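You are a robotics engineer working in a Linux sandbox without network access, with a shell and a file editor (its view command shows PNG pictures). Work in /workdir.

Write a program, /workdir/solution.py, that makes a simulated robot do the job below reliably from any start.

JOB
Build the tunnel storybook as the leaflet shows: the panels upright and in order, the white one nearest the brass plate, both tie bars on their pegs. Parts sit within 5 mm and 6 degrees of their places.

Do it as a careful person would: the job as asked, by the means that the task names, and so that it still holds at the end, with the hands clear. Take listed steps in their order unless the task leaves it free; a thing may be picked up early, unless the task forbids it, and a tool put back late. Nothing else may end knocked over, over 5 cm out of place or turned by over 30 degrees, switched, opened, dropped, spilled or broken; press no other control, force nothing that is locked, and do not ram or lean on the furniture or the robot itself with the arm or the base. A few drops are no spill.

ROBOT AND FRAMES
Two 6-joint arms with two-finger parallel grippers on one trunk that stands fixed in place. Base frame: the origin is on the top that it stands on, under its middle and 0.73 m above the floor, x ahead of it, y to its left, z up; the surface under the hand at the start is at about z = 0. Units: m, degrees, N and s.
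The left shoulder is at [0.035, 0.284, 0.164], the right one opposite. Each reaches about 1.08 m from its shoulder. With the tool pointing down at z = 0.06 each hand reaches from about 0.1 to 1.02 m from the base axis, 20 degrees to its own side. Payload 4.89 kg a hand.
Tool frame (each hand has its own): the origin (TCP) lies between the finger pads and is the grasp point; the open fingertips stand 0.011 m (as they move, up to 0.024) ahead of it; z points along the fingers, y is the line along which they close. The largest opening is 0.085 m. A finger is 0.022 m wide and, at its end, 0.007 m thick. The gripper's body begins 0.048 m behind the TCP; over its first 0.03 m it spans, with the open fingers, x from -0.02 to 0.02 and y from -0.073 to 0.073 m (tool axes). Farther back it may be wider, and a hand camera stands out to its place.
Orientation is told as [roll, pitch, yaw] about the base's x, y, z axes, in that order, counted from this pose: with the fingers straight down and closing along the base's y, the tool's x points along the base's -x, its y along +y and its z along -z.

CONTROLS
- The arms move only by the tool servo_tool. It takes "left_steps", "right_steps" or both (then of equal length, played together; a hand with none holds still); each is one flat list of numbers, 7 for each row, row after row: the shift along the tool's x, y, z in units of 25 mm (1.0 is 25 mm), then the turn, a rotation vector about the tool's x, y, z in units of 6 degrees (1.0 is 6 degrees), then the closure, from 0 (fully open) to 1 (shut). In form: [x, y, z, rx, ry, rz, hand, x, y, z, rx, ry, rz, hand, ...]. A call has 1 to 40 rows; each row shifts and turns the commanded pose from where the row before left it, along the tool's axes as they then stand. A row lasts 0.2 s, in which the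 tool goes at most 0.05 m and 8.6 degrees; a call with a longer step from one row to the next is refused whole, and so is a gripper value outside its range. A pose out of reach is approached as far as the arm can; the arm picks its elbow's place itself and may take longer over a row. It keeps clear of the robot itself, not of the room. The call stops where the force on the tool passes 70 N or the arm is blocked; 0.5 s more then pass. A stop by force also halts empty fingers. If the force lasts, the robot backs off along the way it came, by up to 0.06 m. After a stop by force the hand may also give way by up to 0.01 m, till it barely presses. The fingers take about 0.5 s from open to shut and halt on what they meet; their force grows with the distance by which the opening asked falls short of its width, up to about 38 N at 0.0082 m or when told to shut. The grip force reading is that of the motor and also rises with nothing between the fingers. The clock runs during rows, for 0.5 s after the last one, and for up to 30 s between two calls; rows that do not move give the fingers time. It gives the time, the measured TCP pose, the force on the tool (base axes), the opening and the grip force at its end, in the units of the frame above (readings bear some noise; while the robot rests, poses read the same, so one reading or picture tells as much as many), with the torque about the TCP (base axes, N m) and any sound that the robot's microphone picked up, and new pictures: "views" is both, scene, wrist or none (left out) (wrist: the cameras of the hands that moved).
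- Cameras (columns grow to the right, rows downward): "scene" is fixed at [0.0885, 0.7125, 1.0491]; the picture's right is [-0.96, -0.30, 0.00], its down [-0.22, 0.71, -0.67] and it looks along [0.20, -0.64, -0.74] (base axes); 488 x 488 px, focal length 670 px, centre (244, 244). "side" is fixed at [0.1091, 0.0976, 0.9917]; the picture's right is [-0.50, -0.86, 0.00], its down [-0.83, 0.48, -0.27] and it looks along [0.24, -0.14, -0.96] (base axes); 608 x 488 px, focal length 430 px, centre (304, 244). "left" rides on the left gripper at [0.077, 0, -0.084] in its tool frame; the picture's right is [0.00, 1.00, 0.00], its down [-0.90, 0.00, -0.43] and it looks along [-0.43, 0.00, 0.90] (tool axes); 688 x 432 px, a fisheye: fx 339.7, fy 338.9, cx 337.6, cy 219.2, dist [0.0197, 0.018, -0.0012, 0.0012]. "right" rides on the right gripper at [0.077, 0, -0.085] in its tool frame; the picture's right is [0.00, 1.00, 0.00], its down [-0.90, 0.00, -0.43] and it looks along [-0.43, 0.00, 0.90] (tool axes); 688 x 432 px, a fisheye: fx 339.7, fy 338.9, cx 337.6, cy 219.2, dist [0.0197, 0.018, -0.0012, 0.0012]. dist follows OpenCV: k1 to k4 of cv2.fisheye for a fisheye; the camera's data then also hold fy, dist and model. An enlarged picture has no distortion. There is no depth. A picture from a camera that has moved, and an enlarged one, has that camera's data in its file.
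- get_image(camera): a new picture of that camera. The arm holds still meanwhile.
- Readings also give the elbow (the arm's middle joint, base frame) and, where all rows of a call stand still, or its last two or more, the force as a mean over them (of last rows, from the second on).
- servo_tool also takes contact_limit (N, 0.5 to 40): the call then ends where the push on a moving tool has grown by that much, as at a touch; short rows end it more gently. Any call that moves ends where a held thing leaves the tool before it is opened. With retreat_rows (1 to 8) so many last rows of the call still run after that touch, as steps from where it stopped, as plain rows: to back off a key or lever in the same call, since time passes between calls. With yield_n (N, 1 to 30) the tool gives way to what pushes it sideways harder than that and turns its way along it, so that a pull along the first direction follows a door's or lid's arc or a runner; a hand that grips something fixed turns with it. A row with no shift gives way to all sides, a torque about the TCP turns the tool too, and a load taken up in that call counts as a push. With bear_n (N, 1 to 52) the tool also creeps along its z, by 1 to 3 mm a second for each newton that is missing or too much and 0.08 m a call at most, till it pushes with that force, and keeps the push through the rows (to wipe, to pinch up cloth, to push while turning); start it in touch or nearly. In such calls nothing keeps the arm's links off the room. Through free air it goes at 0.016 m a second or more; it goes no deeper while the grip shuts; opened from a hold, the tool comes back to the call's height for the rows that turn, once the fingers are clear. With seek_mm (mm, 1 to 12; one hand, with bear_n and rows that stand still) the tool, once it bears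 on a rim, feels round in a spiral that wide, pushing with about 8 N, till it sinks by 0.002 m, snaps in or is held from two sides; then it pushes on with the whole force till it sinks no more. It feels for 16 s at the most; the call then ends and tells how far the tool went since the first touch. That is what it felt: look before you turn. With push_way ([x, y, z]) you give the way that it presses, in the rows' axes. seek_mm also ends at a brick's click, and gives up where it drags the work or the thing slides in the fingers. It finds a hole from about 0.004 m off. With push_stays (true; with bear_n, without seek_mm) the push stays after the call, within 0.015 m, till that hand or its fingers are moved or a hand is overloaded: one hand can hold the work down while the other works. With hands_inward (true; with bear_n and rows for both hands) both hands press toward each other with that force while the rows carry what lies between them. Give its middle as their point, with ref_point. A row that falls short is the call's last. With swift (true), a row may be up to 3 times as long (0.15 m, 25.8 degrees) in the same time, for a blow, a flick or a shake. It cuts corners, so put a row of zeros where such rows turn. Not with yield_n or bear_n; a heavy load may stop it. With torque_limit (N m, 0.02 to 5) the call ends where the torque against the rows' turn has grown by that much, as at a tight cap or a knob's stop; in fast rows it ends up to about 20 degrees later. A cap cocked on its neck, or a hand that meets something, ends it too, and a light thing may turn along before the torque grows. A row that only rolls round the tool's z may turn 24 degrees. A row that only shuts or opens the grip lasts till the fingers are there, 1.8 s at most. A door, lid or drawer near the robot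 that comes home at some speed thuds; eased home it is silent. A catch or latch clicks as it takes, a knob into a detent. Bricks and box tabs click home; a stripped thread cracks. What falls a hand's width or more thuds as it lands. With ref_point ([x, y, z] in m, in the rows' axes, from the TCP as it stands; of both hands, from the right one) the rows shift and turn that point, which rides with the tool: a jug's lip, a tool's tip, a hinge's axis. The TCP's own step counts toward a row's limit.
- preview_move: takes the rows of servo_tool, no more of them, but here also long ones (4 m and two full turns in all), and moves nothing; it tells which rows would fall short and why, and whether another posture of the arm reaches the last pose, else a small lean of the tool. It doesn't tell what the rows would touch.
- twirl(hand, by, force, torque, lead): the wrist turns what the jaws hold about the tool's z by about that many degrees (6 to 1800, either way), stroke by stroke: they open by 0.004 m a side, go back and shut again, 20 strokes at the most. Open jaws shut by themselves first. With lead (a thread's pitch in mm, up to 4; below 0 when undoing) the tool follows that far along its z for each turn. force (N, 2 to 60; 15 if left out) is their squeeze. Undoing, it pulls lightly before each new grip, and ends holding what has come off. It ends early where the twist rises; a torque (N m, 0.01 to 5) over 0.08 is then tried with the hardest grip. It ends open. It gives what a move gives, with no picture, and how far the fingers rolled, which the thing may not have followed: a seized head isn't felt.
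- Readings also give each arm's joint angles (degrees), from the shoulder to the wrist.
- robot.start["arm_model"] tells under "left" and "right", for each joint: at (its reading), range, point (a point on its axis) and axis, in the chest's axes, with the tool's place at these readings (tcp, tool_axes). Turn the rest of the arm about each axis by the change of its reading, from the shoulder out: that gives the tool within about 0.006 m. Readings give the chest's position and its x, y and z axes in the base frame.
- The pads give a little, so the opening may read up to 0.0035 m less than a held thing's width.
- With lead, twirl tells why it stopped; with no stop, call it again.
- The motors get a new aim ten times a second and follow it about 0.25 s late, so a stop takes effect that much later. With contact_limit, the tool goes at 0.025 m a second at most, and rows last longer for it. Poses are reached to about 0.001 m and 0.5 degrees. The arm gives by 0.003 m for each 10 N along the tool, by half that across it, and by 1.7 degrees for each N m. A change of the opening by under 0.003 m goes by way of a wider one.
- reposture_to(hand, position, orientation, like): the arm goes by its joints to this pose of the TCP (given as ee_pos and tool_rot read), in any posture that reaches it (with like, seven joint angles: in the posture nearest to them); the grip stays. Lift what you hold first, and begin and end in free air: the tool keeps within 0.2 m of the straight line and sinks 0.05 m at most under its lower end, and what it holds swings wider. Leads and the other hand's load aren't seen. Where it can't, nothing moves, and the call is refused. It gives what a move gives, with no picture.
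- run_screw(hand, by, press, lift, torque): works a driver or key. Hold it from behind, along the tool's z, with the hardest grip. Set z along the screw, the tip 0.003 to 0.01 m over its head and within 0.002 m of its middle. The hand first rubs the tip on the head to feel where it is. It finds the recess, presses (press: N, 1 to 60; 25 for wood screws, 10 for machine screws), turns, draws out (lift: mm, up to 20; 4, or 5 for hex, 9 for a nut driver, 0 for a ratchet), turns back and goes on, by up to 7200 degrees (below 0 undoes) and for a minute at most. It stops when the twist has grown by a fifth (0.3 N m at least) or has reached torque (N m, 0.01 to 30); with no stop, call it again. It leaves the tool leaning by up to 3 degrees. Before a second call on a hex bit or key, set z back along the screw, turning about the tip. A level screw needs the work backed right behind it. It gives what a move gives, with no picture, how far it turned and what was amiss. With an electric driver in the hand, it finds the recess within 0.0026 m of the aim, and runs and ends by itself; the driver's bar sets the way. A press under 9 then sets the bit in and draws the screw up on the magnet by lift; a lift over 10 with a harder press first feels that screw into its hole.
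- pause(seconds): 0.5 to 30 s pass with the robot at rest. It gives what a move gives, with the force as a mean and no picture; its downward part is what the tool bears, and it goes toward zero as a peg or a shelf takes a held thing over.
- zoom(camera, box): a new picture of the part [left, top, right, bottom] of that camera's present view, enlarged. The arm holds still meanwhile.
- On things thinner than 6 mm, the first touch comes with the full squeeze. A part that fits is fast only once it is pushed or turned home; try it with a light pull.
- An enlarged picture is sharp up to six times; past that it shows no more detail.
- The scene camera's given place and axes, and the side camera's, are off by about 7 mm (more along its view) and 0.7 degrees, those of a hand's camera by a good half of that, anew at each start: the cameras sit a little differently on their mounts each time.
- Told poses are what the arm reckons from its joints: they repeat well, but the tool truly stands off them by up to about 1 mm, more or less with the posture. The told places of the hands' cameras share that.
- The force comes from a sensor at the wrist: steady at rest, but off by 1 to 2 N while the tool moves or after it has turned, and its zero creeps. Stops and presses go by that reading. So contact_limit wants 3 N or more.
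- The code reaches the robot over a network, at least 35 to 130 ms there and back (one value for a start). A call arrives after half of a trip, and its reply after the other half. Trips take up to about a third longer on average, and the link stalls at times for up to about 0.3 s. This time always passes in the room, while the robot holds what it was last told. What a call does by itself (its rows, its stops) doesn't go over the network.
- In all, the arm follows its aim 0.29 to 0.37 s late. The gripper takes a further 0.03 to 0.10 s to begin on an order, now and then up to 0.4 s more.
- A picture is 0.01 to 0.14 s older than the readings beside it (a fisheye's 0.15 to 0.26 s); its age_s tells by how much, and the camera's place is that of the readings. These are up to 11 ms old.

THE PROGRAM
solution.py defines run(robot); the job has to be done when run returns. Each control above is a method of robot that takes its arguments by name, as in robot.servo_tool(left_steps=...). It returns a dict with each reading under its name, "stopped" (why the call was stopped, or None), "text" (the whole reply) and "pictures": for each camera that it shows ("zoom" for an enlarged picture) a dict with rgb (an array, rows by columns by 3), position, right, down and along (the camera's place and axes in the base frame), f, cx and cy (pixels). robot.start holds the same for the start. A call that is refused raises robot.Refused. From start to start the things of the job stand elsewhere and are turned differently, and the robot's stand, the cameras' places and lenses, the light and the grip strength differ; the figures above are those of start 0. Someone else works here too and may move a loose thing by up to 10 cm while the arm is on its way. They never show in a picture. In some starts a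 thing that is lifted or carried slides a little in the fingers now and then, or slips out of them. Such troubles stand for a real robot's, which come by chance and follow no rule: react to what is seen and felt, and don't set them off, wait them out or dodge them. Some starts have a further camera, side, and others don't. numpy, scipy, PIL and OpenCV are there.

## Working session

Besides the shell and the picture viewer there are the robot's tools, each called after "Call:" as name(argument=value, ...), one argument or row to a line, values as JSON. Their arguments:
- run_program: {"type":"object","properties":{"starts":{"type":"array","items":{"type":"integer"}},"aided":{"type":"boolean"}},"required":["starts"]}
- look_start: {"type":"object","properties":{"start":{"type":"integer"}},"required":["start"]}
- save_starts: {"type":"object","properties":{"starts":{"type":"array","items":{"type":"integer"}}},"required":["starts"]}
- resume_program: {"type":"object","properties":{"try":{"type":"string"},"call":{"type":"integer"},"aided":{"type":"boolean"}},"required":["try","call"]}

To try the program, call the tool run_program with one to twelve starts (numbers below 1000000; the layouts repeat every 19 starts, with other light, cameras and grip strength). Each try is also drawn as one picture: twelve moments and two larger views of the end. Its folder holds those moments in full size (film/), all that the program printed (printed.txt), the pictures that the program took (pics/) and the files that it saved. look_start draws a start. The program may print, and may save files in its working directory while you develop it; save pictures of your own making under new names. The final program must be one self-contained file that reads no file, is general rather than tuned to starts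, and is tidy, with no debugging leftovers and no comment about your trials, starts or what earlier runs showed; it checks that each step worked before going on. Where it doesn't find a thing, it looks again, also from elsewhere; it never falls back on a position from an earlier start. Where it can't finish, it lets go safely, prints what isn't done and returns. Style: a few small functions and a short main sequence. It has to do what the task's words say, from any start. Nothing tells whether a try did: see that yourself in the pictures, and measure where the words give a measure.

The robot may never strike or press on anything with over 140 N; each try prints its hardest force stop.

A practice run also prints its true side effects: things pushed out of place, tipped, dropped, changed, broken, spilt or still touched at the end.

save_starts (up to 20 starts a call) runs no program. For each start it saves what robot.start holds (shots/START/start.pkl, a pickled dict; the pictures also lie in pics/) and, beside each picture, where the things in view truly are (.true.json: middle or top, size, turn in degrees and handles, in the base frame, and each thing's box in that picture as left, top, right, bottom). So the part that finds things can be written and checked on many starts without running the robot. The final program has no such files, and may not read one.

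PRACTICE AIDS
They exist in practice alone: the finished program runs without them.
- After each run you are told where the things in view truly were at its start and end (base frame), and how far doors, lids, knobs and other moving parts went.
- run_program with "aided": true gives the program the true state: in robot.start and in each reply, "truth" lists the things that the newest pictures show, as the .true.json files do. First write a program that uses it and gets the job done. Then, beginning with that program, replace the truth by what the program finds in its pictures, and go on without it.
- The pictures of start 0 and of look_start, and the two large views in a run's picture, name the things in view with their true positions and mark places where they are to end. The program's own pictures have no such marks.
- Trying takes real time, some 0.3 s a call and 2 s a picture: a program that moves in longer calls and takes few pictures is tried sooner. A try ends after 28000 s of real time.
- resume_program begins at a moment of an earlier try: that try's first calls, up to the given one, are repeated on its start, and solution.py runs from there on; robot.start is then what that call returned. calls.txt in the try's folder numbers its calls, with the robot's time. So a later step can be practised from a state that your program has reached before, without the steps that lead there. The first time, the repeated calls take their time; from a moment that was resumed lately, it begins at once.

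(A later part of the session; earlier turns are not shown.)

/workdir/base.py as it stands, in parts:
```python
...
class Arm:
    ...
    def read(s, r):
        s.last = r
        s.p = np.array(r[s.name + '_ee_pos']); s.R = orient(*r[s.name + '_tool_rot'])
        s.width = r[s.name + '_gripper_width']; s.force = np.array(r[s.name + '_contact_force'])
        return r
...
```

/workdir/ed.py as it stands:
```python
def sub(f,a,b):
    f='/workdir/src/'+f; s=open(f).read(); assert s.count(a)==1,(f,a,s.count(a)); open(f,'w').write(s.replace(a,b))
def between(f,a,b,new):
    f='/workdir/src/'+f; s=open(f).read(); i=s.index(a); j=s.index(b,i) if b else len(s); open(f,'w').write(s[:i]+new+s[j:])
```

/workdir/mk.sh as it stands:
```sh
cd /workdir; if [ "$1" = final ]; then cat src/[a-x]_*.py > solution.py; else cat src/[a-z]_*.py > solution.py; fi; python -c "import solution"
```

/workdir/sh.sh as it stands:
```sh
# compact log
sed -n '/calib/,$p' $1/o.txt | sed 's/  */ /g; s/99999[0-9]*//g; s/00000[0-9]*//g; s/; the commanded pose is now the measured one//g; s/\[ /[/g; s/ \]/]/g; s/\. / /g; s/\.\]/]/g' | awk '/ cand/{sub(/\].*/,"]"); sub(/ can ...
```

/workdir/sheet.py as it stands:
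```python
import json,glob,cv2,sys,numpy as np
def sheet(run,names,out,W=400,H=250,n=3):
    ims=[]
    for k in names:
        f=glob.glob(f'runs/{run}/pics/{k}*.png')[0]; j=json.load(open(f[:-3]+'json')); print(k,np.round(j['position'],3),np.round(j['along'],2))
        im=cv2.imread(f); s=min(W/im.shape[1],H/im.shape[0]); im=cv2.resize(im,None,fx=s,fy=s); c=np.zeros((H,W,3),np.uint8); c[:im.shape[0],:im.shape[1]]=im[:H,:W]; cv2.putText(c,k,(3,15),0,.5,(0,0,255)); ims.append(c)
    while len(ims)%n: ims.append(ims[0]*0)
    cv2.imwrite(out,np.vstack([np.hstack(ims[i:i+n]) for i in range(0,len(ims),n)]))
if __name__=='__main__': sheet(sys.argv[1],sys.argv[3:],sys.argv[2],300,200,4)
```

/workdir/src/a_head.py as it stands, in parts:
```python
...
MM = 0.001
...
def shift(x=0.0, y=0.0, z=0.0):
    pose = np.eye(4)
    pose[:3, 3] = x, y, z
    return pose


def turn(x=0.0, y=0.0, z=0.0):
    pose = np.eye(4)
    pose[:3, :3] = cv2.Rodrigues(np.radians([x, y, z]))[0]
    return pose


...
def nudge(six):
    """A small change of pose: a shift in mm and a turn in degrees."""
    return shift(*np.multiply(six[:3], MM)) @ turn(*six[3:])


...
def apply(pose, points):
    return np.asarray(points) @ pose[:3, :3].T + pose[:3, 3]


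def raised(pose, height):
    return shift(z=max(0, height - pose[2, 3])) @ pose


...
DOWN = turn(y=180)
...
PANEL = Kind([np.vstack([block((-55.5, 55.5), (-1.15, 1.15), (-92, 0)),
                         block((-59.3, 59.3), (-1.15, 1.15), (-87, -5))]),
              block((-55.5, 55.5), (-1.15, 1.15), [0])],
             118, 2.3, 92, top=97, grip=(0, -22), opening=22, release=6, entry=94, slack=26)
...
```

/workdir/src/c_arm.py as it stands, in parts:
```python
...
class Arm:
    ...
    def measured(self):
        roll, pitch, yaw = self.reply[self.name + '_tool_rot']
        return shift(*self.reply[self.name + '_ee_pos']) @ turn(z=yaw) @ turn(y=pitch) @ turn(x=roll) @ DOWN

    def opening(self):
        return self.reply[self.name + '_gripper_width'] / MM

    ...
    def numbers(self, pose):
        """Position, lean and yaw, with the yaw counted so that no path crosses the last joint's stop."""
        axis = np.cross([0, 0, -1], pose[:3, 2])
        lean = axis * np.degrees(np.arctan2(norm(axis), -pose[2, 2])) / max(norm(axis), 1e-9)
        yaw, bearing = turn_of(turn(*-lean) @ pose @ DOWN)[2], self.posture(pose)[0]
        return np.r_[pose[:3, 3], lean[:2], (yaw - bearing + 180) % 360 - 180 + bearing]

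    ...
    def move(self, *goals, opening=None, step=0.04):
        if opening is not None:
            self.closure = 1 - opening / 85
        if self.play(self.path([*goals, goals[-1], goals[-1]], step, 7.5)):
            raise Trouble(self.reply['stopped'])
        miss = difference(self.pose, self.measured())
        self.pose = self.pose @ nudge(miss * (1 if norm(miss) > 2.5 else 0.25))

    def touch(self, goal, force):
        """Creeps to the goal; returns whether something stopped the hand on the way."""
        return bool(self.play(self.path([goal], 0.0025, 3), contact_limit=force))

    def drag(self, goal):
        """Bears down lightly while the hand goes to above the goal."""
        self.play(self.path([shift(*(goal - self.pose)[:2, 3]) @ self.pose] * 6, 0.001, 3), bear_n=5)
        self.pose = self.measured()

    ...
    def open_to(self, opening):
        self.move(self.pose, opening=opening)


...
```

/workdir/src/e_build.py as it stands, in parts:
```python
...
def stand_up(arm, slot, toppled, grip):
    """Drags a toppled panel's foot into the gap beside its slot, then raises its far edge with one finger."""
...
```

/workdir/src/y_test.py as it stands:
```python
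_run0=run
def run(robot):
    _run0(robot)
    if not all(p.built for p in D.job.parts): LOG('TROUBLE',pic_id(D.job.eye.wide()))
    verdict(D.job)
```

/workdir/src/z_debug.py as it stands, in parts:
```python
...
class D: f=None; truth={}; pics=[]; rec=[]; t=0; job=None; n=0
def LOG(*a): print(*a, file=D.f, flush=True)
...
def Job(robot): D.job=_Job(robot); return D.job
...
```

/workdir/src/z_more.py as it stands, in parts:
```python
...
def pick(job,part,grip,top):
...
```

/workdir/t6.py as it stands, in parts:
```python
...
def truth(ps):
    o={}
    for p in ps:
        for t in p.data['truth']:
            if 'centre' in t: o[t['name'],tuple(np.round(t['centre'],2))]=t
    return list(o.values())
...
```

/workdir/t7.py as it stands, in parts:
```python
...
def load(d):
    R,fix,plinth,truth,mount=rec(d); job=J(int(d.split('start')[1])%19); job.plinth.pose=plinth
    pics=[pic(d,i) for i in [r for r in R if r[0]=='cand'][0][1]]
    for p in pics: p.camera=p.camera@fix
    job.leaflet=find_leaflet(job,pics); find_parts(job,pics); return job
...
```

```bash
cd /workdir && for s in 100 101 18; do sh sh.sh runs/060_start$s | tail -n +4 | cut -c1-900; echo; done
```

```text
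# 70 orange panel | r0.69 f0.90 seen 73 [0.2 0.7 0 0 0] | grip [-0 -0 1] | STAGE none | r0.39 r0.41 TOPPLED 82 [-0.2 -0.5 51 0 -0] None | r0.71 f0.89 seen 85 [-0.1 0.3 0 -0 0] | grip [-0 -0 1] | held 91 [0 0 0] err [0.5 -0.3 1.3 0.2 0] | touch 1 11.2 | r0.81 f0.95 seen 99 [1.8 0.8 0.6 -0 0] |
# 99 red panel | r0.76 f0.89 seen 102 [0.1 0 0 -0.2 0] | grip [-0 -0 1] | STAGE none | r0.29 r0.42 TOPPLED 111 [-0.1 -0.8 51 0 0.2] None | r0.76 f0.88 seen 114 [0.2 0.3 0 -0.2 0] | grip [-0 -0 1] | held 120 [0 0 0] err [0.6 0.2 1 0 0] | touch 1 10.3 | r0.65 f0.95 seen 128 [1.1 0.7 0.6 0.2 0] |
# 128 blue panel | r0.80 f0.92 seen 131 [0.3 0.5 0 0 0] | grip [-0 -0 1] | STAGE none | r0.28 r0.39 TOPPLED 140 [-0.3 -1.2 51 0 -0] None | r0.79 f0.91 seen 143 [0.4 0.4 0 0 0] | grip [-0 -0 1] | held 149 [0 0 0] err [-0 0.2 1.1 0 0] | touch 1 10.9 | r0.67 f0.93 seen 157 [1.4 1.6 0.6 0.1 0] |
# 157 pink panel | r0.78 f0.90 seen 160 [0.4 -0 0 -0.2 0] | grip [-0 -0 1] | STAGE 1.0 -37 | MOVED 167 pink painted panel [[0.408, -0.26, 0.064]] -> [0.444, -0.251, 0.021] -77.0 90 | r0.32 r0.91 TOPPLED 171 [-0.4 -55.2 21 90 -0.8] [0.4 -54.5] | grip [-0 -0 1] | touch 0 -0.8 | RACK 176 [4 0] | STOOD 181 | ! 183 pick the fingers closed to 0 mm instead of 2 | r0.32 r0.89 TOPPLED 187 [-1.3 -59 21 90 0.2] [-0.1 -58.5] | grip [-0 -0 1] | touch 0 -1.0 | STOOD 197 | ! 199 pick the fingers closed to 0 mm instead of 2 | r0.32 r0.90 TOPPLED 203 [-2.3 -58.8 21 90 0.2] [-1 -58] | grip [-0 -0 1] | touch 0 -0.6 | STOOD 213 | ! 215 pick the fingers closed to 0 mm instead of 2 | r0.32 r0.88 TOPPLED 219 [-2.5 -59.8 21 90 -0.8] [-1.6 -58.5] | grip [-0 -0 1] | touch 0 -0.7 | STOOD 229 | ! 231 pick the fingers closed to 0 mm instead of 2 | r0.31 r0.91 TOPPLED 235 [-3.3 -58.6 21 90 0.2] [-2.1 -57.5] |
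TROUBLE 237 |VERDICT BAD 293.1 [('pink panel', array([191 , 99.5, 57 , -14 , 90])), ('teal panel', array([-210 , 40.5, 27 , -2 , 0])), ('yellow panel', array([236 , -53.5, 27 , -14 , 0])), ('green panel', array([-205 , -61.5, 27 , -2 , 2])), ('white panel', array([215 , 68.5, 27 , -14 , 0])), ('back tie bar', array([-37., -262., 126., -8., 0])), ('front tie bar', array([-37., -132., 126., -8., 0]))] |
END calls 237 t 496.2 real 710 cpu 62 |

# 73 right side | r0.68 f0.80 seen 76 [1.6 -0.3 -0.2 -0.4 3] | grip [0 0 -1] | r0.69 f0.83 held 84 [-0.5 0.4 0] err [0.5 0.9 0.9 -0.1 0] | touch 1 30.1 | SEEK : [0.0001, -0.0012, -0.0199] |c | touch 1 10.0 | r0.68 f0.85 seen 93 [-0.8 2 0.4 -0 1] |
# 93 orange panel | r0.68 f0.95 seen 96 [1.5 -1 -0 -0.2 0] | grip [-0 -0 1] | STAGE none | r0.39 r0.34 TOPPLED 105 [-1.5 0.4 51 0 0.2] None | r0.69 f0.94 seen 108 [1.7 -0.8 -0 -0.2 0] | grip [-0 -0 1] | held 114 [0 0 0] err [0.8 -0.2 1.2 0.2 0] | touch 1 11.6 | r0.75 f0.98 seen 122 [1.7 0.2 0.5 0.2 0] |
# 122 red panel | r0.72 f0.88 seen 125 [1.1 -1.3 -0 -0.1 0] | grip [-0 -0 1] | STAGE none | r0.29 r0.42 TOPPLED 134 [-1.1 0.8 51 0 0.1] None | r0.72 f0.91 seen 137 [1.4 -1.3 -0 -0.1 0] | grip [-0 -0 1] | SLID 142 [-2.9 0.7 -2 0.2 -0] w 1.9 z 0.259 | held 143 [0 0 0] err [2.4 -0.4 1.4 0 0] | touch 1 11.7 | r0.72 f0.98 seen 151 [2.3 0.3 0.5 0.2 0] |
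# 151 blue panel | r0.81 f0.91 seen 154 [1.8 -1 -0 -0.5 0] | grip [-0 -0 1] | STAGE none | r0.30 r0.40 TOPPLED 163 [-1.8 0.2 51 0 0.5] None | r0.84 f0.93 seen 166 [1.8 -0.7 -0 -0.5 0] | grip [-0 -0 1] | held 172 [0 0 0] err [1.3 -0.2 1.1 0.2 0] | touch 1 10.8 | r0.67 f0.96 seen 180 [1.8 0.4 0.4 0.2 0] |
# 180 pink panel | r0.77 f0.91 seen 183 [1.3 -1.2 -0 -0.2 0] | grip [-0 -0 1] | STAGE 1.0 -38 | MOVED 190 pink painted panel [[0.36, -0.284, 0.064]] -> [0.401, -0.281, 0.022] -87.0 97 | r0.33 r0.88 TOPPLED 194 [-1.3 -60.5 21 90 -0.8] [0.4 -60] | grip [-0 -0 1] | touch 0 -1.0 | STOOD 204 | ! 206 pick the fingers closed to 0 mm instead of 2 | r0.33 r0.89 TOPPLED 210 [-2.4 -61.4 21 90 0.2] [-0.5 -61.5] | grip [-0 -0 1] | touch 0 -1.6 | STOOD 220 | ! 222 pick the fingers closed to 0 mm instead of 2 | r0.33 r0.90 TOPPLED 226 [-2.3 -60.4 21 90 0.2] [-0.5 -61] | grip [-0 -0 1] | touch 0 -0.8 | STOOD 236 | ! 238 pick the fingers closed to 0 mm instead of 2 | r0.33 r0.89 TOPPLED 242 [-2.3 -60.4 21 90 0.2] [-0.5 -60.5] | grip [-0 -0 1] | touch 0 -1.7 | STOOD 252 | ! 254 pick the fingers closed to 0 mm instead of 2 | r0.33 r0.90 TOPPLED 258 [-2.4 -61.4 21 90 0.2] [-0.5 -61] |
TROUBLE 260 |VERDICT BAD 274.7 [('pink panel', array([219 , 53.5, 57 , -4 , 90])), ('teal panel', array([-239 , -5.5, 27 , -30 , 0])), ('yellow panel', array([231 , -107.5, 27 , -4 , 0])), ('green panel', array([-173 , -89.5, 27 , -30 , 0])), ('white panel', array([226 , 16.5, 27 , -4 , 0])), ('back tie bar', array([23., -243., 126., 29., 0])), ('front tie bar', array([23., -113., 126., 29., 0]))] |
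END calls 260 t 537.9 real 754 cpu 65 |

# 71 right side | r0.72 f0.80 seen 74 [1.1 -0.6 -0.2 -0.1 3] | grip [0 -16 -1] | r0.80 f0.86 held 82 [-0.6 1.2 -0] err [1.2 -0.4 0.8 0.4 0] | touch 1 30.2 | SEEK : [0.0001, -0.001, -0.02] |ches | touch 1 10.4 | r0.70 f0.87 seen 91 [0.3 1 0.7 -0 1] |
# 91 orange panel | r0.71 f0.91 seen 94 [1 -1.7 -0 -0.4 0] | grip [-0 -0 1] | STAGE none | r0.39 r0.30 TOPPLED 103 [-1.1 -0 51 0 0.4] None | r0.71 f0.96 seen 106 [0.7 -0.7 0 -0.4 0] | grip [-0 -0 1] | held 112 [0 0 0] err [0.4 0.1 1.1 0.2 0] | touch 1 10.9 | r0.76 f0.97 seen 120 [-0.7 -0.6 0.7 0.1 0] |
# 120 red panel | r0.74 f0.94 seen 123 [0.8 -1.4 -0 -0.1 0] | grip [-0 -0 1] | STAGE none | r0.28 r0.45 TOPPLED 132 [-0.8 0.8 51 0 0.1] None | r0.74 f0.96 seen 135 [0.8 -1.5 -0 -0.3 0] | grip [-0 -0 1] | held 141 [0 0 0] err [0.5 0.1 1.8 0 0] | touch 1 10.9 | r0.73 f0.99 seen 149 [1 -0.9 0.6 -0.5 0] |
# 149 blue panel | r0.81 f0.92 seen 152 [0.8 -1 0 -0.4 0] | grip [-0 -0 1] | STAGE none | r0.27 r0.41 TOPPLED 161 [-0.8 0.3 51 0 0.4] None | r0.82 f0.95 seen 164 [0.6 -1 0 -0.3 0] | grip [-0 -0 1] | held 170 [0 0 0] err [-0.3 0.4 1.4 0.2 0] | touch 1 10.8 | r0.69 f0.90 seen 178 [-0.2 -0.3 0.7 -0.4 0] |
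# 178 pink panel | r0.78 f0.94 seen 181 [0.7 -1.5 -0 -0.1 0] | grip [-0 -8 1] | STAGE 1.0 -37 | MOVED 188 pink painted panel [[0.446, -0.355, 0.064]] -> [0.486, -0.362, 0.021] -99.0 96 | r0.33 r0.89 TOPPLED 192 [-0.7 -61.9 21 90 0.1] [0.5 -62] | grip [-0 -8 1] | touch 0 2.0 | STOOD 202 | ! 204 pick the fingers closed to 0 mm instead of 2 | r0.33 r0.93 TOPPLED 208 [-0.9 -60.9 21 90 0.1] [-0 -61.5] | grip [-0 -8 1] | touch 0 1.9 | STOOD 218 | ! 220 pick the fingers closed to 0 mm instead of 2 | r0.35 r0.88 TOPPLED 224 [-0.9 -60.9 21 90 0.1] [-0 -61.5] | grip [-0 -8 1] | touch 0 1.8 | STOOD 234 | ! 236 pick the fingers closed to 0 mm instead of 2 | r0.33 r0.90 TOPPLED 240 [-0.9 -60.9 21 90 0.1] [-0.5 -61] | grip [-0 -8 1] | touch 0 2.3 | STOOD 250 | ! 252 pick the fingers closed to 0 mm instead of 2 | r0.33 r0.92 TOPPLED 256 [-1.9 -61.1 21 90 0.1] [-0.5 -61] |
TROUBLE 258 |VERDICT BAD 363.7 [('pink panel', array([250 , 86.5, 57 , 9 , 90])), ('teal panel', array([-190 , -29.5, 27 , -2 , 0])), ('yellow panel', array([218 , -72.5, 27 , 9 , 0])), ('green panel', array([-187 , -130.5, 27 , -1 , 0])), ('white panel', array([232 , 49.5, 27 , 9 , 0])), ('back tie bar', array([-11., -341., 126., 29., 0])), ('front tie bar', array([-11., -211., 126., 29., 0]))] |
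END calls 258 t 525.4 real 737 cpu 65 |
```

```bash
cd /workdir && cat > y_flat2.txt <<'E'
def run(robot):
    import glob
    robot.start['arm_model']=pickle.load(open(glob.glob('/workdir/shots/*/start.pkl')[0],'rb'))['arm_model']
    robot.start['pictures']=robot.get_image(camera='left')['pictures']
    job=Job(robot); arm=job.arm
    name=[n for n,v in D.truth.items() if 'painted' in n and v[0]['tilt']>60][0]
    t=D.truth[name][0]; rk=min(D.truth['slotted rack'],key=lambda r:norm(np.subtract(r['centre'],t['centre'])))
    F=shift(*apply(arm.pose,[0,0,.024])[:2])@turn(z=rk['yaw'])
    if apply(inv(F),t['centre'])[1]<0: F=F@turn(z=180)
    def tr(tag):
        robot.get_image(camera='left'); t=D.truth[name][0]; r=min(D.truth['slotted rack'],key=lambda r:norm(np.subtract(r['centre'],t['centre'])))
        LOG(tag,'tips',apply(inv(F)@arm.measured(),[0,0,.024])/MM,arm.reply['left_contact_force'],'%.1f'%arm.opening(),'panel',apply(inv(F),t['centre'])/MM,t['yaw'],t['tilt'],'rack',apply(inv(F),r['centre'])[:2]/MM)
    x,u,_=apply(inv(F),t['centre'])/MM-[0,46,0]
    yaw=min((0,180),key=lambda y:abs(arm.numbers(F@turn(z=y)@DOWN)[5]-arm.numbers(arm.pose)[5]))
    T=lambda s,z:F@nudge([x,s,z+24,0,0,yaw])@DOWN
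    tr('calib')
    arm.move(T(u+12,100),opening=0); arm.touch(T(u+12,16),3); tr('touch')
    for s in (29,25,21,17): arm.drag(T(s,0)); tr('drag')
    arm.move(raised(arm.pose,.1),step=.01); tr('up')
E
rm src/z_more.py; cp y_flat2.txt src/y_test.py; sh mk.sh; sed -n '190,200p' runs/060_start101/calls.txt | cut -c1-100; grep -n zoom runs/060_start101/calls.txt | tail -11 | cut -c1-60; grep -n zoom runs/060_start100/calls.txt | tail -11 | cut -c1-60;  grep -n zoom runs/060_start18/calls.txt | tail -11 | cut -c1-60
```

```text
190 380.5 s servo_tool
191 382.1 s servo_tool
192 383.4 s servo_tool
193 383.5 s zoom
194 383.8 s zoom
195 384.1 s preview_move
196 385.6 s servo_tool
197 387.1 s servo_tool
198 394.7 s servo_tool
199 397.0 s servo_tool
200 400.4 s servo_tool
183:183 364.4 s zoom
193:193 383.5 s zoom
194:194 383.8 s zoom
209:209 421.6 s zoom
210:210 421.8 s zoom
225:225 459.4 s zoom
226:226 459.7 s zoom
241:241 497.5 s zoom
242:242 497.8 s zoom
257:257 535.7 s zoom
258:258 536.0 s zoom
160:160 316.4 s zoom
170:170 336.2 s zoom
171:171 336.5 s zoom
186:186 376.3 s zoom
187:187 376.5 s zoom
202:202 415.6 s zoom
203:203 415.9 s zoom
218:218 455.1 s zoom
219:219 455.4 s zoom
234:234 494.1 s zoom
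235:235 494.3 s zoom
181:181 352.9 s zoom
191:191 372.0 s zoom
192:192 372.2 s zoom
207:207 409.8 s zoom
208:208 409.9 s zoom
223:223 447.7 s zoom
224:224 447.9 s zoom
239:239 485.5 s zoom
240:240 485.7 s zoom
255:255 523.3 s zoom
256:256 523.5 s zoom
```

Call:
resume_program(
  try="060_start101",
  call=192,
  aided=true,
)

```text
start 101: the program ran to its end; ended at 407 s after 15 calls; force stops 0; side effects: none; picture: runs/061_start101/film.png
truly, at the start (base frame, m): black pleated side middle [0.368, 0.201, 0.069], turned -150.0 degrees; black pleated side middle [0.389, -0.282, 0.069], turned -176.0 degrees; white painted panel middle [0.294, -0.288, 0.051], turned -86.0 degrees; green painted panel middle [0.207, 0.109, 0.051], turned -60.0 degrees; yellow painted panel middle [0.205, -0.294, 0.051], turned -86.0 degrees; teal painted panel middle [0.324, 0.176, 0.051], turned -60.0 degrees; pink painted panel middle [0.339, -0.285, 0.051], turned -86.0 degrees; blue painted panel middle [0.246, 0.131, 0.051], turned -60.0 degrees; red painted panel middle [0.249, -0.291, 0.051], turned -86.0 degrees; orange painted panel middle [0.285, 0.154, 0.051], turned -60.0 degrees; dark tie bar middle [0.162, -0.086, 0.005], turned 151.0 degrees; dark tie bar middle [0.475, -0.056, 0.005], turned -98.0 degrees; storybook leaflet middle [0.617, 0.008, 0.133], turned -89.0 degrees; orange page flap middle [0.405, 0.42, 0.012], turned to -0.0 degrees (shut 180.0, open 0.0); brown front cover middle [0.49, 0.442, 0.014], turned -90.0 degrees; orange fold-up page middle [0.35, 0.442, 0.012], turned -90.0 degrees
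truly, at the end (base frame, m): black pleated side middle [0.34, -0.121, 0.076], turned 90.0 degrees; black pleated side middle [0.34, -0.005, 0.076], turned -90.0 degrees; white painted panel middle [0.293, -0.289, 0.051], turned -86.0 degrees; green painted panel middle [0.208, 0.11, 0.051], turned -60.0 degrees; yellow painted panel middle [0.203, -0.295, 0.051], turned -86.0 degrees; teal painted panel middle [0.326, 0.176, 0.051], turned -60.0 degrees; pink painted panel middle [0.398, -0.282, 0.021], turned -86.0 degrees; blue painted panel middle [0.366, -0.063, 0.078], turned -90.0 degrees; red painted panel middle [0.383, -0.063, 0.078], turned -90.0 degrees; orange painted panel middle [0.4, -0.062, 0.078], turned -90.0 degrees; dark tie bar middle [0.162, -0.086, 0.005], turned 151.0 degrees; dark tie bar middle [0.139, 0.041, 0.005], turned -60.0 degrees; slotted rack middle [0.301, -0.288, 0.01], turned -86.0 degrees; dark wooden plinth middle [0.34, -0.063, 0.019], turned -90.0 degrees; storybook leaflet middle [0.617, 0.008, 0.133], turned -89.0 degrees
truly, parts that move: orange page flap turns from 180 (shut) to 0 (open) degrees: -0 at the start, -0 to -0 on the way, -0 at the end; purple page flap turns from 180 (shut) to 0 (open) degrees: -0 at the start, -0 to -0 on the way, -0 at the end
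```

```bash
cd /workdir && cat runs/061_start101/o.txt | cut -c1-220; python sheet.py 061_start101 a.png $(ls runs/061_start101/pics | grep png | cut -c1-3 | tail -7) >/dev/null
```

```text
calib tips [  0.    0.  196.1] [0.0, -0.3, 0.0] 85.3 panel [ 1.7 60.5 21. ] -87.0 90 rack [  1.9 -37.7]
  touch 0 -1.3
touch tips [ 1.5 26.5 14.7] [0.1, 0.2, 0.1] 0.0 panel [ 1.6 58.5 27. ] -87.0 65 rack [  1.9 -37.7]
drag tips [ 1.8 28.2 13.7] [-2.6, 0.8, 4.4] 0.0 panel [ 1.6 58.5 27. ] -86.0 63 rack [  2.  -36.7]
drag tips [ 2.  25.9 12.8] [0.2, 1.7, 5.1] 0.0 panel [ 2.6 58.5 27. ] -86.0 63 rack [  2.  -36.7]
drag tips [ 1.4 21.  10.2] [-0.6, 1.3, 4.8] 0.0 panel [ 2.6 58.5 27. ] -86.0 63 rack [  2.  -36.7]
drag tips [ 1.4 18.1 10.3] [2.0, 1.5, 4.5] 0.0 panel [ 2.4 55.5 27. ] -86.0 63 rack [  1.7 -39.7]
up tips [ 1.2 16.7 73.9] [0.3, 0.2, -0.4] 0.0 panel [ 2.5 57.5 21. ] -86.0 90 rack [  1.7 -39.7]
END calls 15 t 406.4 real 35 cpu 0
```

View /workdir/a.png

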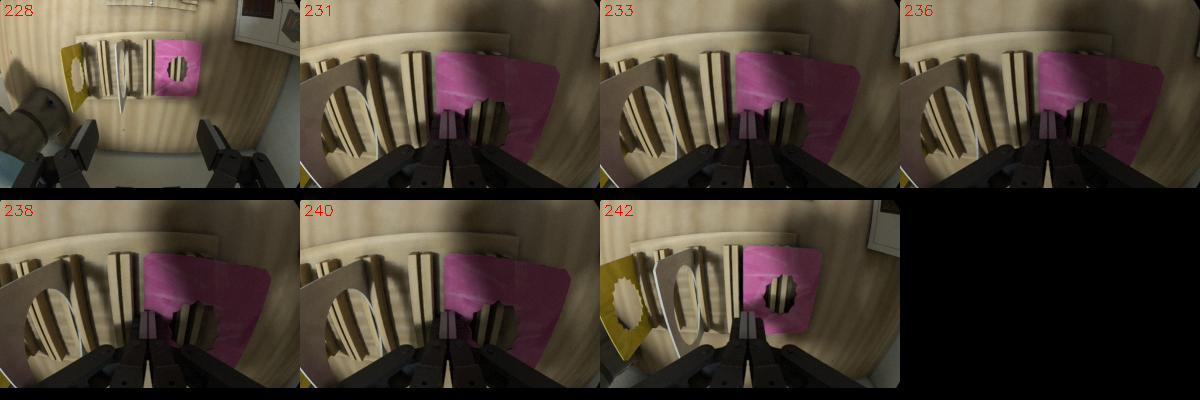

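```bash
cd /workdir && python - <<'E'
s=open('y_flat2.txt').read()
s=s[:s.index("    T=lambda")]+"""    T=lambda s,z,r=4:F@nudge([x,s,99-z,r,0,0])@turn(z=yaw)@DOWN
    tr('calib')
    arm.move(T(u+54,-40),opening=80); hit=arm.touch(T(u+54,66),3); tr('touch')
    if hit: arm.drag(T(70,66)); tr('drag')
    for p in ((55,66),(45,55),(30,31)): arm.move(T(*p),step=.004); tr('arc')
    arm.move(T(8,1,0),opening=50,step=.008); tr('over')
    arm.open_to(0); tr('shut'); arm.move(raised(arm.pose,.13),step=.02); tr('lift')
"""
open('y_flat2.txt','w').write(s)
E
cp y_flat2.txt src/y_test.py; sh mk.sh
```

```text
(no output)
```

Call:
resume_program(
  try="060_start101",
  call=192,
  aided=true,
)

```text
start 101: the program ran to its end; ended at 408 s after 18 calls; force stops 0; side effects: tb pink is still touched; picture: runs/062_start101/film.png
truly, at the start (base frame, m): black pleated side middle [0.368, 0.201, 0.069], turned -150.0 degrees; black pleated side middle [0.389, -0.282, 0.069], turned -176.0 degrees; white painted panel middle [0.294, -0.288, 0.051], turned -86.0 degrees; green painted panel middle [0.207, 0.109, 0.051], turned -60.0 degrees; yellow painted panel middle [0.205, -0.294, 0.051], turned -86.0 degrees; teal painted panel middle [0.324, 0.176, 0.051], turned -60.0 degrees; pink painted panel middle [0.339, -0.285, 0.051], turned -86.0 degrees; blue painted panel middle [0.246, 0.131, 0.051], turned -60.0 degrees; red painted panel middle [0.249, -0.291, 0.051], turned -86.0 degrees; orange painted panel middle [0.285, 0.154, 0.051], turned -60.0 degrees; dark tie bar middle [0.162, -0.086, 0.005], turned 151.0 degrees; dark tie bar middle [0.475, -0.056, 0.005], turned -98.0 degrees; storybook leaflet middle [0.617, 0.008, 0.133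], turned -89.0 degrees; orange page flap middle [0.405, 0.42, 0.012], turned to -0.0 degrees (shut 180.0, open 0.0); brown front cover middle [0.49, 0.442, 0.014], turned -90.0 degrees; orange fold-up page middle [0.35, 0.442, 0.012], turned -90.0 degrees
truly, at the end (base frame, m): black pleated side middle [0.34, -0.121, 0.076], turned 90.0 degrees; black pleated side middle [0.34, -0.005, 0.076], turned -90.0 degrees; white painted panel middle [0.286, -0.289, 0.051], turned -86.0 degrees; green painted panel middle [0.208, 0.11, 0.051], turned -60.0 degrees; yellow painted panel middle [0.196, -0.295, 0.051], turned -86.0 degrees; teal painted panel middle [0.326, 0.176, 0.051], turned -60.0 degrees; pink painted panel middle [0.348, -0.285, 0.083], turned -86.0 degrees; blue painted panel middle [0.366, -0.063, 0.078], turned -90.0 degrees; red painted panel middle [0.383, -0.063, 0.078], turned -90.0 degrees; orange painted panel middle [0.4, -0.062, 0.078], turned -90.0 degrees; dark tie bar middle [0.162, -0.086, 0.005], turned 151.0 degrees; dark tie bar middle [0.139, 0.041, 0.005], turned -60.0 degrees; slotted rack middle [0.294, -0.289, 0.01], turned -86.0 degrees; dark wooden plinth middle [0.34, -0.063, 0.019], turned -90.0 degrees; storybook leaflet middle [0.617, 0.008, 0.133], turned -89.0 degrees
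truly, parts that move: orange page flap turns from 180 (shut) to 0 (open) degrees: -0 at the start, -0 to -0 on the way, -0 at the end
```

Call:
resume_program(
  try="056_start100",
  call=148,
  aided=true,
)

```text
start 100: the program ran to its end; ended at 361 s after 20 calls; force stops 0; side effects: tb teal is still touched; picture: runs/063_start100/film.png
truly, at the start (base frame, m): black pleated side middle [0.424, 0.15, 0.069], turned -178.0 degrees; black pleated side middle [0.441, -0.252, 0.069], turned -166.0 degrees; white painted panel middle [0.349, -0.275, 0.051], turned -76.0 degrees; green painted panel middle [0.24, 0.143, 0.051], turned -88.0 degrees; yellow painted panel middle [0.261, -0.296, 0.051], turned -76.0 degrees; teal painted panel middle [0.375, 0.148, 0.051], turned -88.0 degrees; pink painted panel middle [0.393, -0.264, 0.051], turned -76.0 degrees; blue painted panel middle [0.285, 0.145, 0.051], turned -88.0 degrees; red painted panel middle [0.305, -0.285, 0.051], turned -76.0 degrees; orange painted panel middle [0.33, 0.147, 0.051], turned -88.0 degrees; dark tie bar middle [0.134, -0.261, 0.005], turned 61.0 degrees; dark tie bar middle [0.143, -0.025, 0.005], turned 98.0 degrees; storybook leaflet middle [0.608, -0.098, 0.133], turned -88.0 degrees; slotted rack middle [0.338, 0.147, 0.01], turned -88.0 degrees; brown front cover middle [0.49, 0.442, 0.014], turned -90.0 degrees; orange page flap middle [0.405, 0.42, 0.012], turned to -0.0 degrees (shut 180.0, open 0.0)
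truly, at the end (base frame, m): black pleated side middle [0.34, -0.005, 0.076], turned -90.0 degrees; black pleated side middle [0.34, -0.121, 0.076], turned 90.0 degrees; white painted panel middle [0.346, -0.275, 0.051], turned -76.0 degrees; green painted panel middle [0.238, 0.143, 0.051], turned -88.0 degrees; yellow painted panel middle [0.259, -0.297, 0.051], turned -76.0 degrees; teal painted panel middle [0.361, 0.147, 0.083], turned -88.0 degrees; pink painted panel middle [0.348, -0.063, 0.078], turned -90.0 degrees; blue painted panel middle [0.366, -0.064, 0.078], turned -90.0 degrees; red painted panel middle [0.382, -0.063, 0.078], turned -90.0 degrees; orange painted panel middle [0.399, -0.063, 0.078], turned -90.0 degrees; dark tie bar middle [0.134, -0.261, 0.005], turned 61.0 degrees; dark tie bar middle [0.143, -0.025, 0.005], turned 98.0 degrees; slotted rack middle [0.336, 0.146, 0.01], turned -88.0 degrees; dark wooden plinth middle [0.34, -0.063, 0.019], turned -90.0 degrees; orange page flap middle [0.405, 0.42, 0.012], turned to -0.0 degrees (shut 180.0, open 0.0); purple page flap middle [0.265, 0.42, 0.012], turned to -0.0 degrees (shut 180.0, open 0.0)
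truly, parts that move: orange page flap turns from 180 (shut) to 0 (open) degrees: -0 at the start, -0 to -0 on the way, -0 at the end; purple page flap turns from 180 (shut) to 0 (open) degrees: -0 at the start, -0 to -0 on the way, -0 at the end
```

```bash
cd /workdir && cat runs/062_start101/o.txt runs/063_start100/o.txt | grep -v MOVED | cut -c1-220
```

```text
calib tips [  0.    0.  196.1] [0.0, -0.3, 0.0] 85.3 panel [ 1.7 60.5 21. ] -87.0 90 rack [  1.9 -37.7]
touch tips [ 1.3 69.1  7. ] [-0.1, -0.2, -0.1] 80.3 panel [ 1.6 58.5 25. ] -87.0 71 rack [  1.9 -37.7]
arc tips [ 1.4 55.7  7.1] [1.2, -0.1, 0.5] 80.3 panel [ 3.  49.4 23. ] -86.0 75 rack [  1.7 -40.7]
arc tips [ 1.4 46.3 18.3] [1.0, 0.1, 0.0] 80.3 panel [ 1.5 42.5 26. ] -86.0 65 rack [  1.7 -40.7]
arc tips [ 1.9 31.3 43.2] [0.1, -0.2, -0.3] 80.3 panel [ 1.9 34.4 36. ] -86.0 49 rack [  1.7 -40.7]
over tips [ 1.4  8.2 73.3] [0.5, -0.8, -0.2] 50.5 panel [ 1.6 15.4 48. ] -86.0 21 rack [  1.7 -40.7]
shut tips [ 1.4  8.4 73.6] [0.8, -0.8, 0.7] 1.9 panel [ 2.1  8.4 51. ] -86.0 0 rack [  1.7 -40.7]
lift tips [  1.5   7.8 105.3] [0.1, -0.5, -0.7] 1.9 panel [ 2.   7.4 83. ] -86.0 0 rack [  1.7 -40.7]
END calls 18 t 408.2 real 39 cpu 0
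calib tips [ -0.   -0.  213.6] [0.2, -0.1, -0.3] 0.0 panel [-1.2 49.1 21. ] -88.0 90 rack [-0.6 37. ]
  touch 1 4.3
touch tips [-1.7 56.7 13.4] [0.6, 0.7, 1.5] 80.7 panel [-1.2 49.1 21. ] -88.0 90 rack [-0.6 37. ]
drag tips [-1.7 72.3  7. ] [2.5, -1.3, 2.4] 81.0 panel [-2.  53.1 29. ] -88.0 59 rack [-1.5 40.1]
arc tips [-1.4 56.7  7.7] [-1.1, -0.1, 0.3] 80.3 panel [-1.2 49.1 28. ] -88.0 62 rack [-1.6 37.1]
arc tips [-1.3 46.9 19.2] [0.1, 0.2, -1.1] 80.7 panel [-1.3 46.1 30. ] -88.0 59 rack [-1.7 35.1]
arc tips [-1.3 31.7 43.3] [0.7, 0.5, -0.8] 80.7 panel [-1.6 38.1 39. ] -88.0 43 rack [-1.7 35.1]
over tips [-1.   7.6 73.7] [-0.2, -0.1, -0.8] 49.6 panel [-1.3 18.1 49. ] -88.0 17 rack [-1.7 33.1]
shut tips [-1.   7.7 73.7] [0.5, 0.4, -0.9] 1.9 panel [-1.6  8.1 51. ] -88.0 0 rack [-1.7 33.1]
lift tips [ -1.1   8.3 105.6] [0.5, -0.6, -1.4] 1.9 panel [-1.6  8.1 83. ] -88.0 0 rack [-1.7 33.1]
END calls 20 t 360.5 real 46 cpu 0
```

```bash
cd /workdir && python - <<'E'
from ed import *
between('e_build.py','def stand_up(','def pick(','''def stand_up(arm, slot, toppled, grip):
    """One finger dips a toppled panel's foot behind the rail of its slot; the other pushes its far edge up and over."""
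    along, middle, _ = apply(inv(slot) @ toppled, [0, 0, -PANEL.height / 2 * MM]) / MM
    way = np.sign(middle)

    def hand_at(aside, down, roll=4):
        return slot @ nudge([along, aside * way, -down, roll * way, 0, 0]) @ grip

    arm.move(hand_at(abs(middle) + 8, -40), opening=80)
    if arm.touch(hand_at(abs(middle) + 8, 66), 3):  # the foot still rests on the rail
        arm.drag(hand_at(70, 66))
    arm.move(hand_at(55, 66), hand_at(45, 55), hand_at(30, 31), step=0.004)
    arm.move(hand_at(8, 1, roll=0), opening=50, step=0.008)


''')
E
cp y_keep.txt src/y_test.py && cp z_topple.txt src/z_more.py && sh mk.sh && echo built
```

```text
built
```

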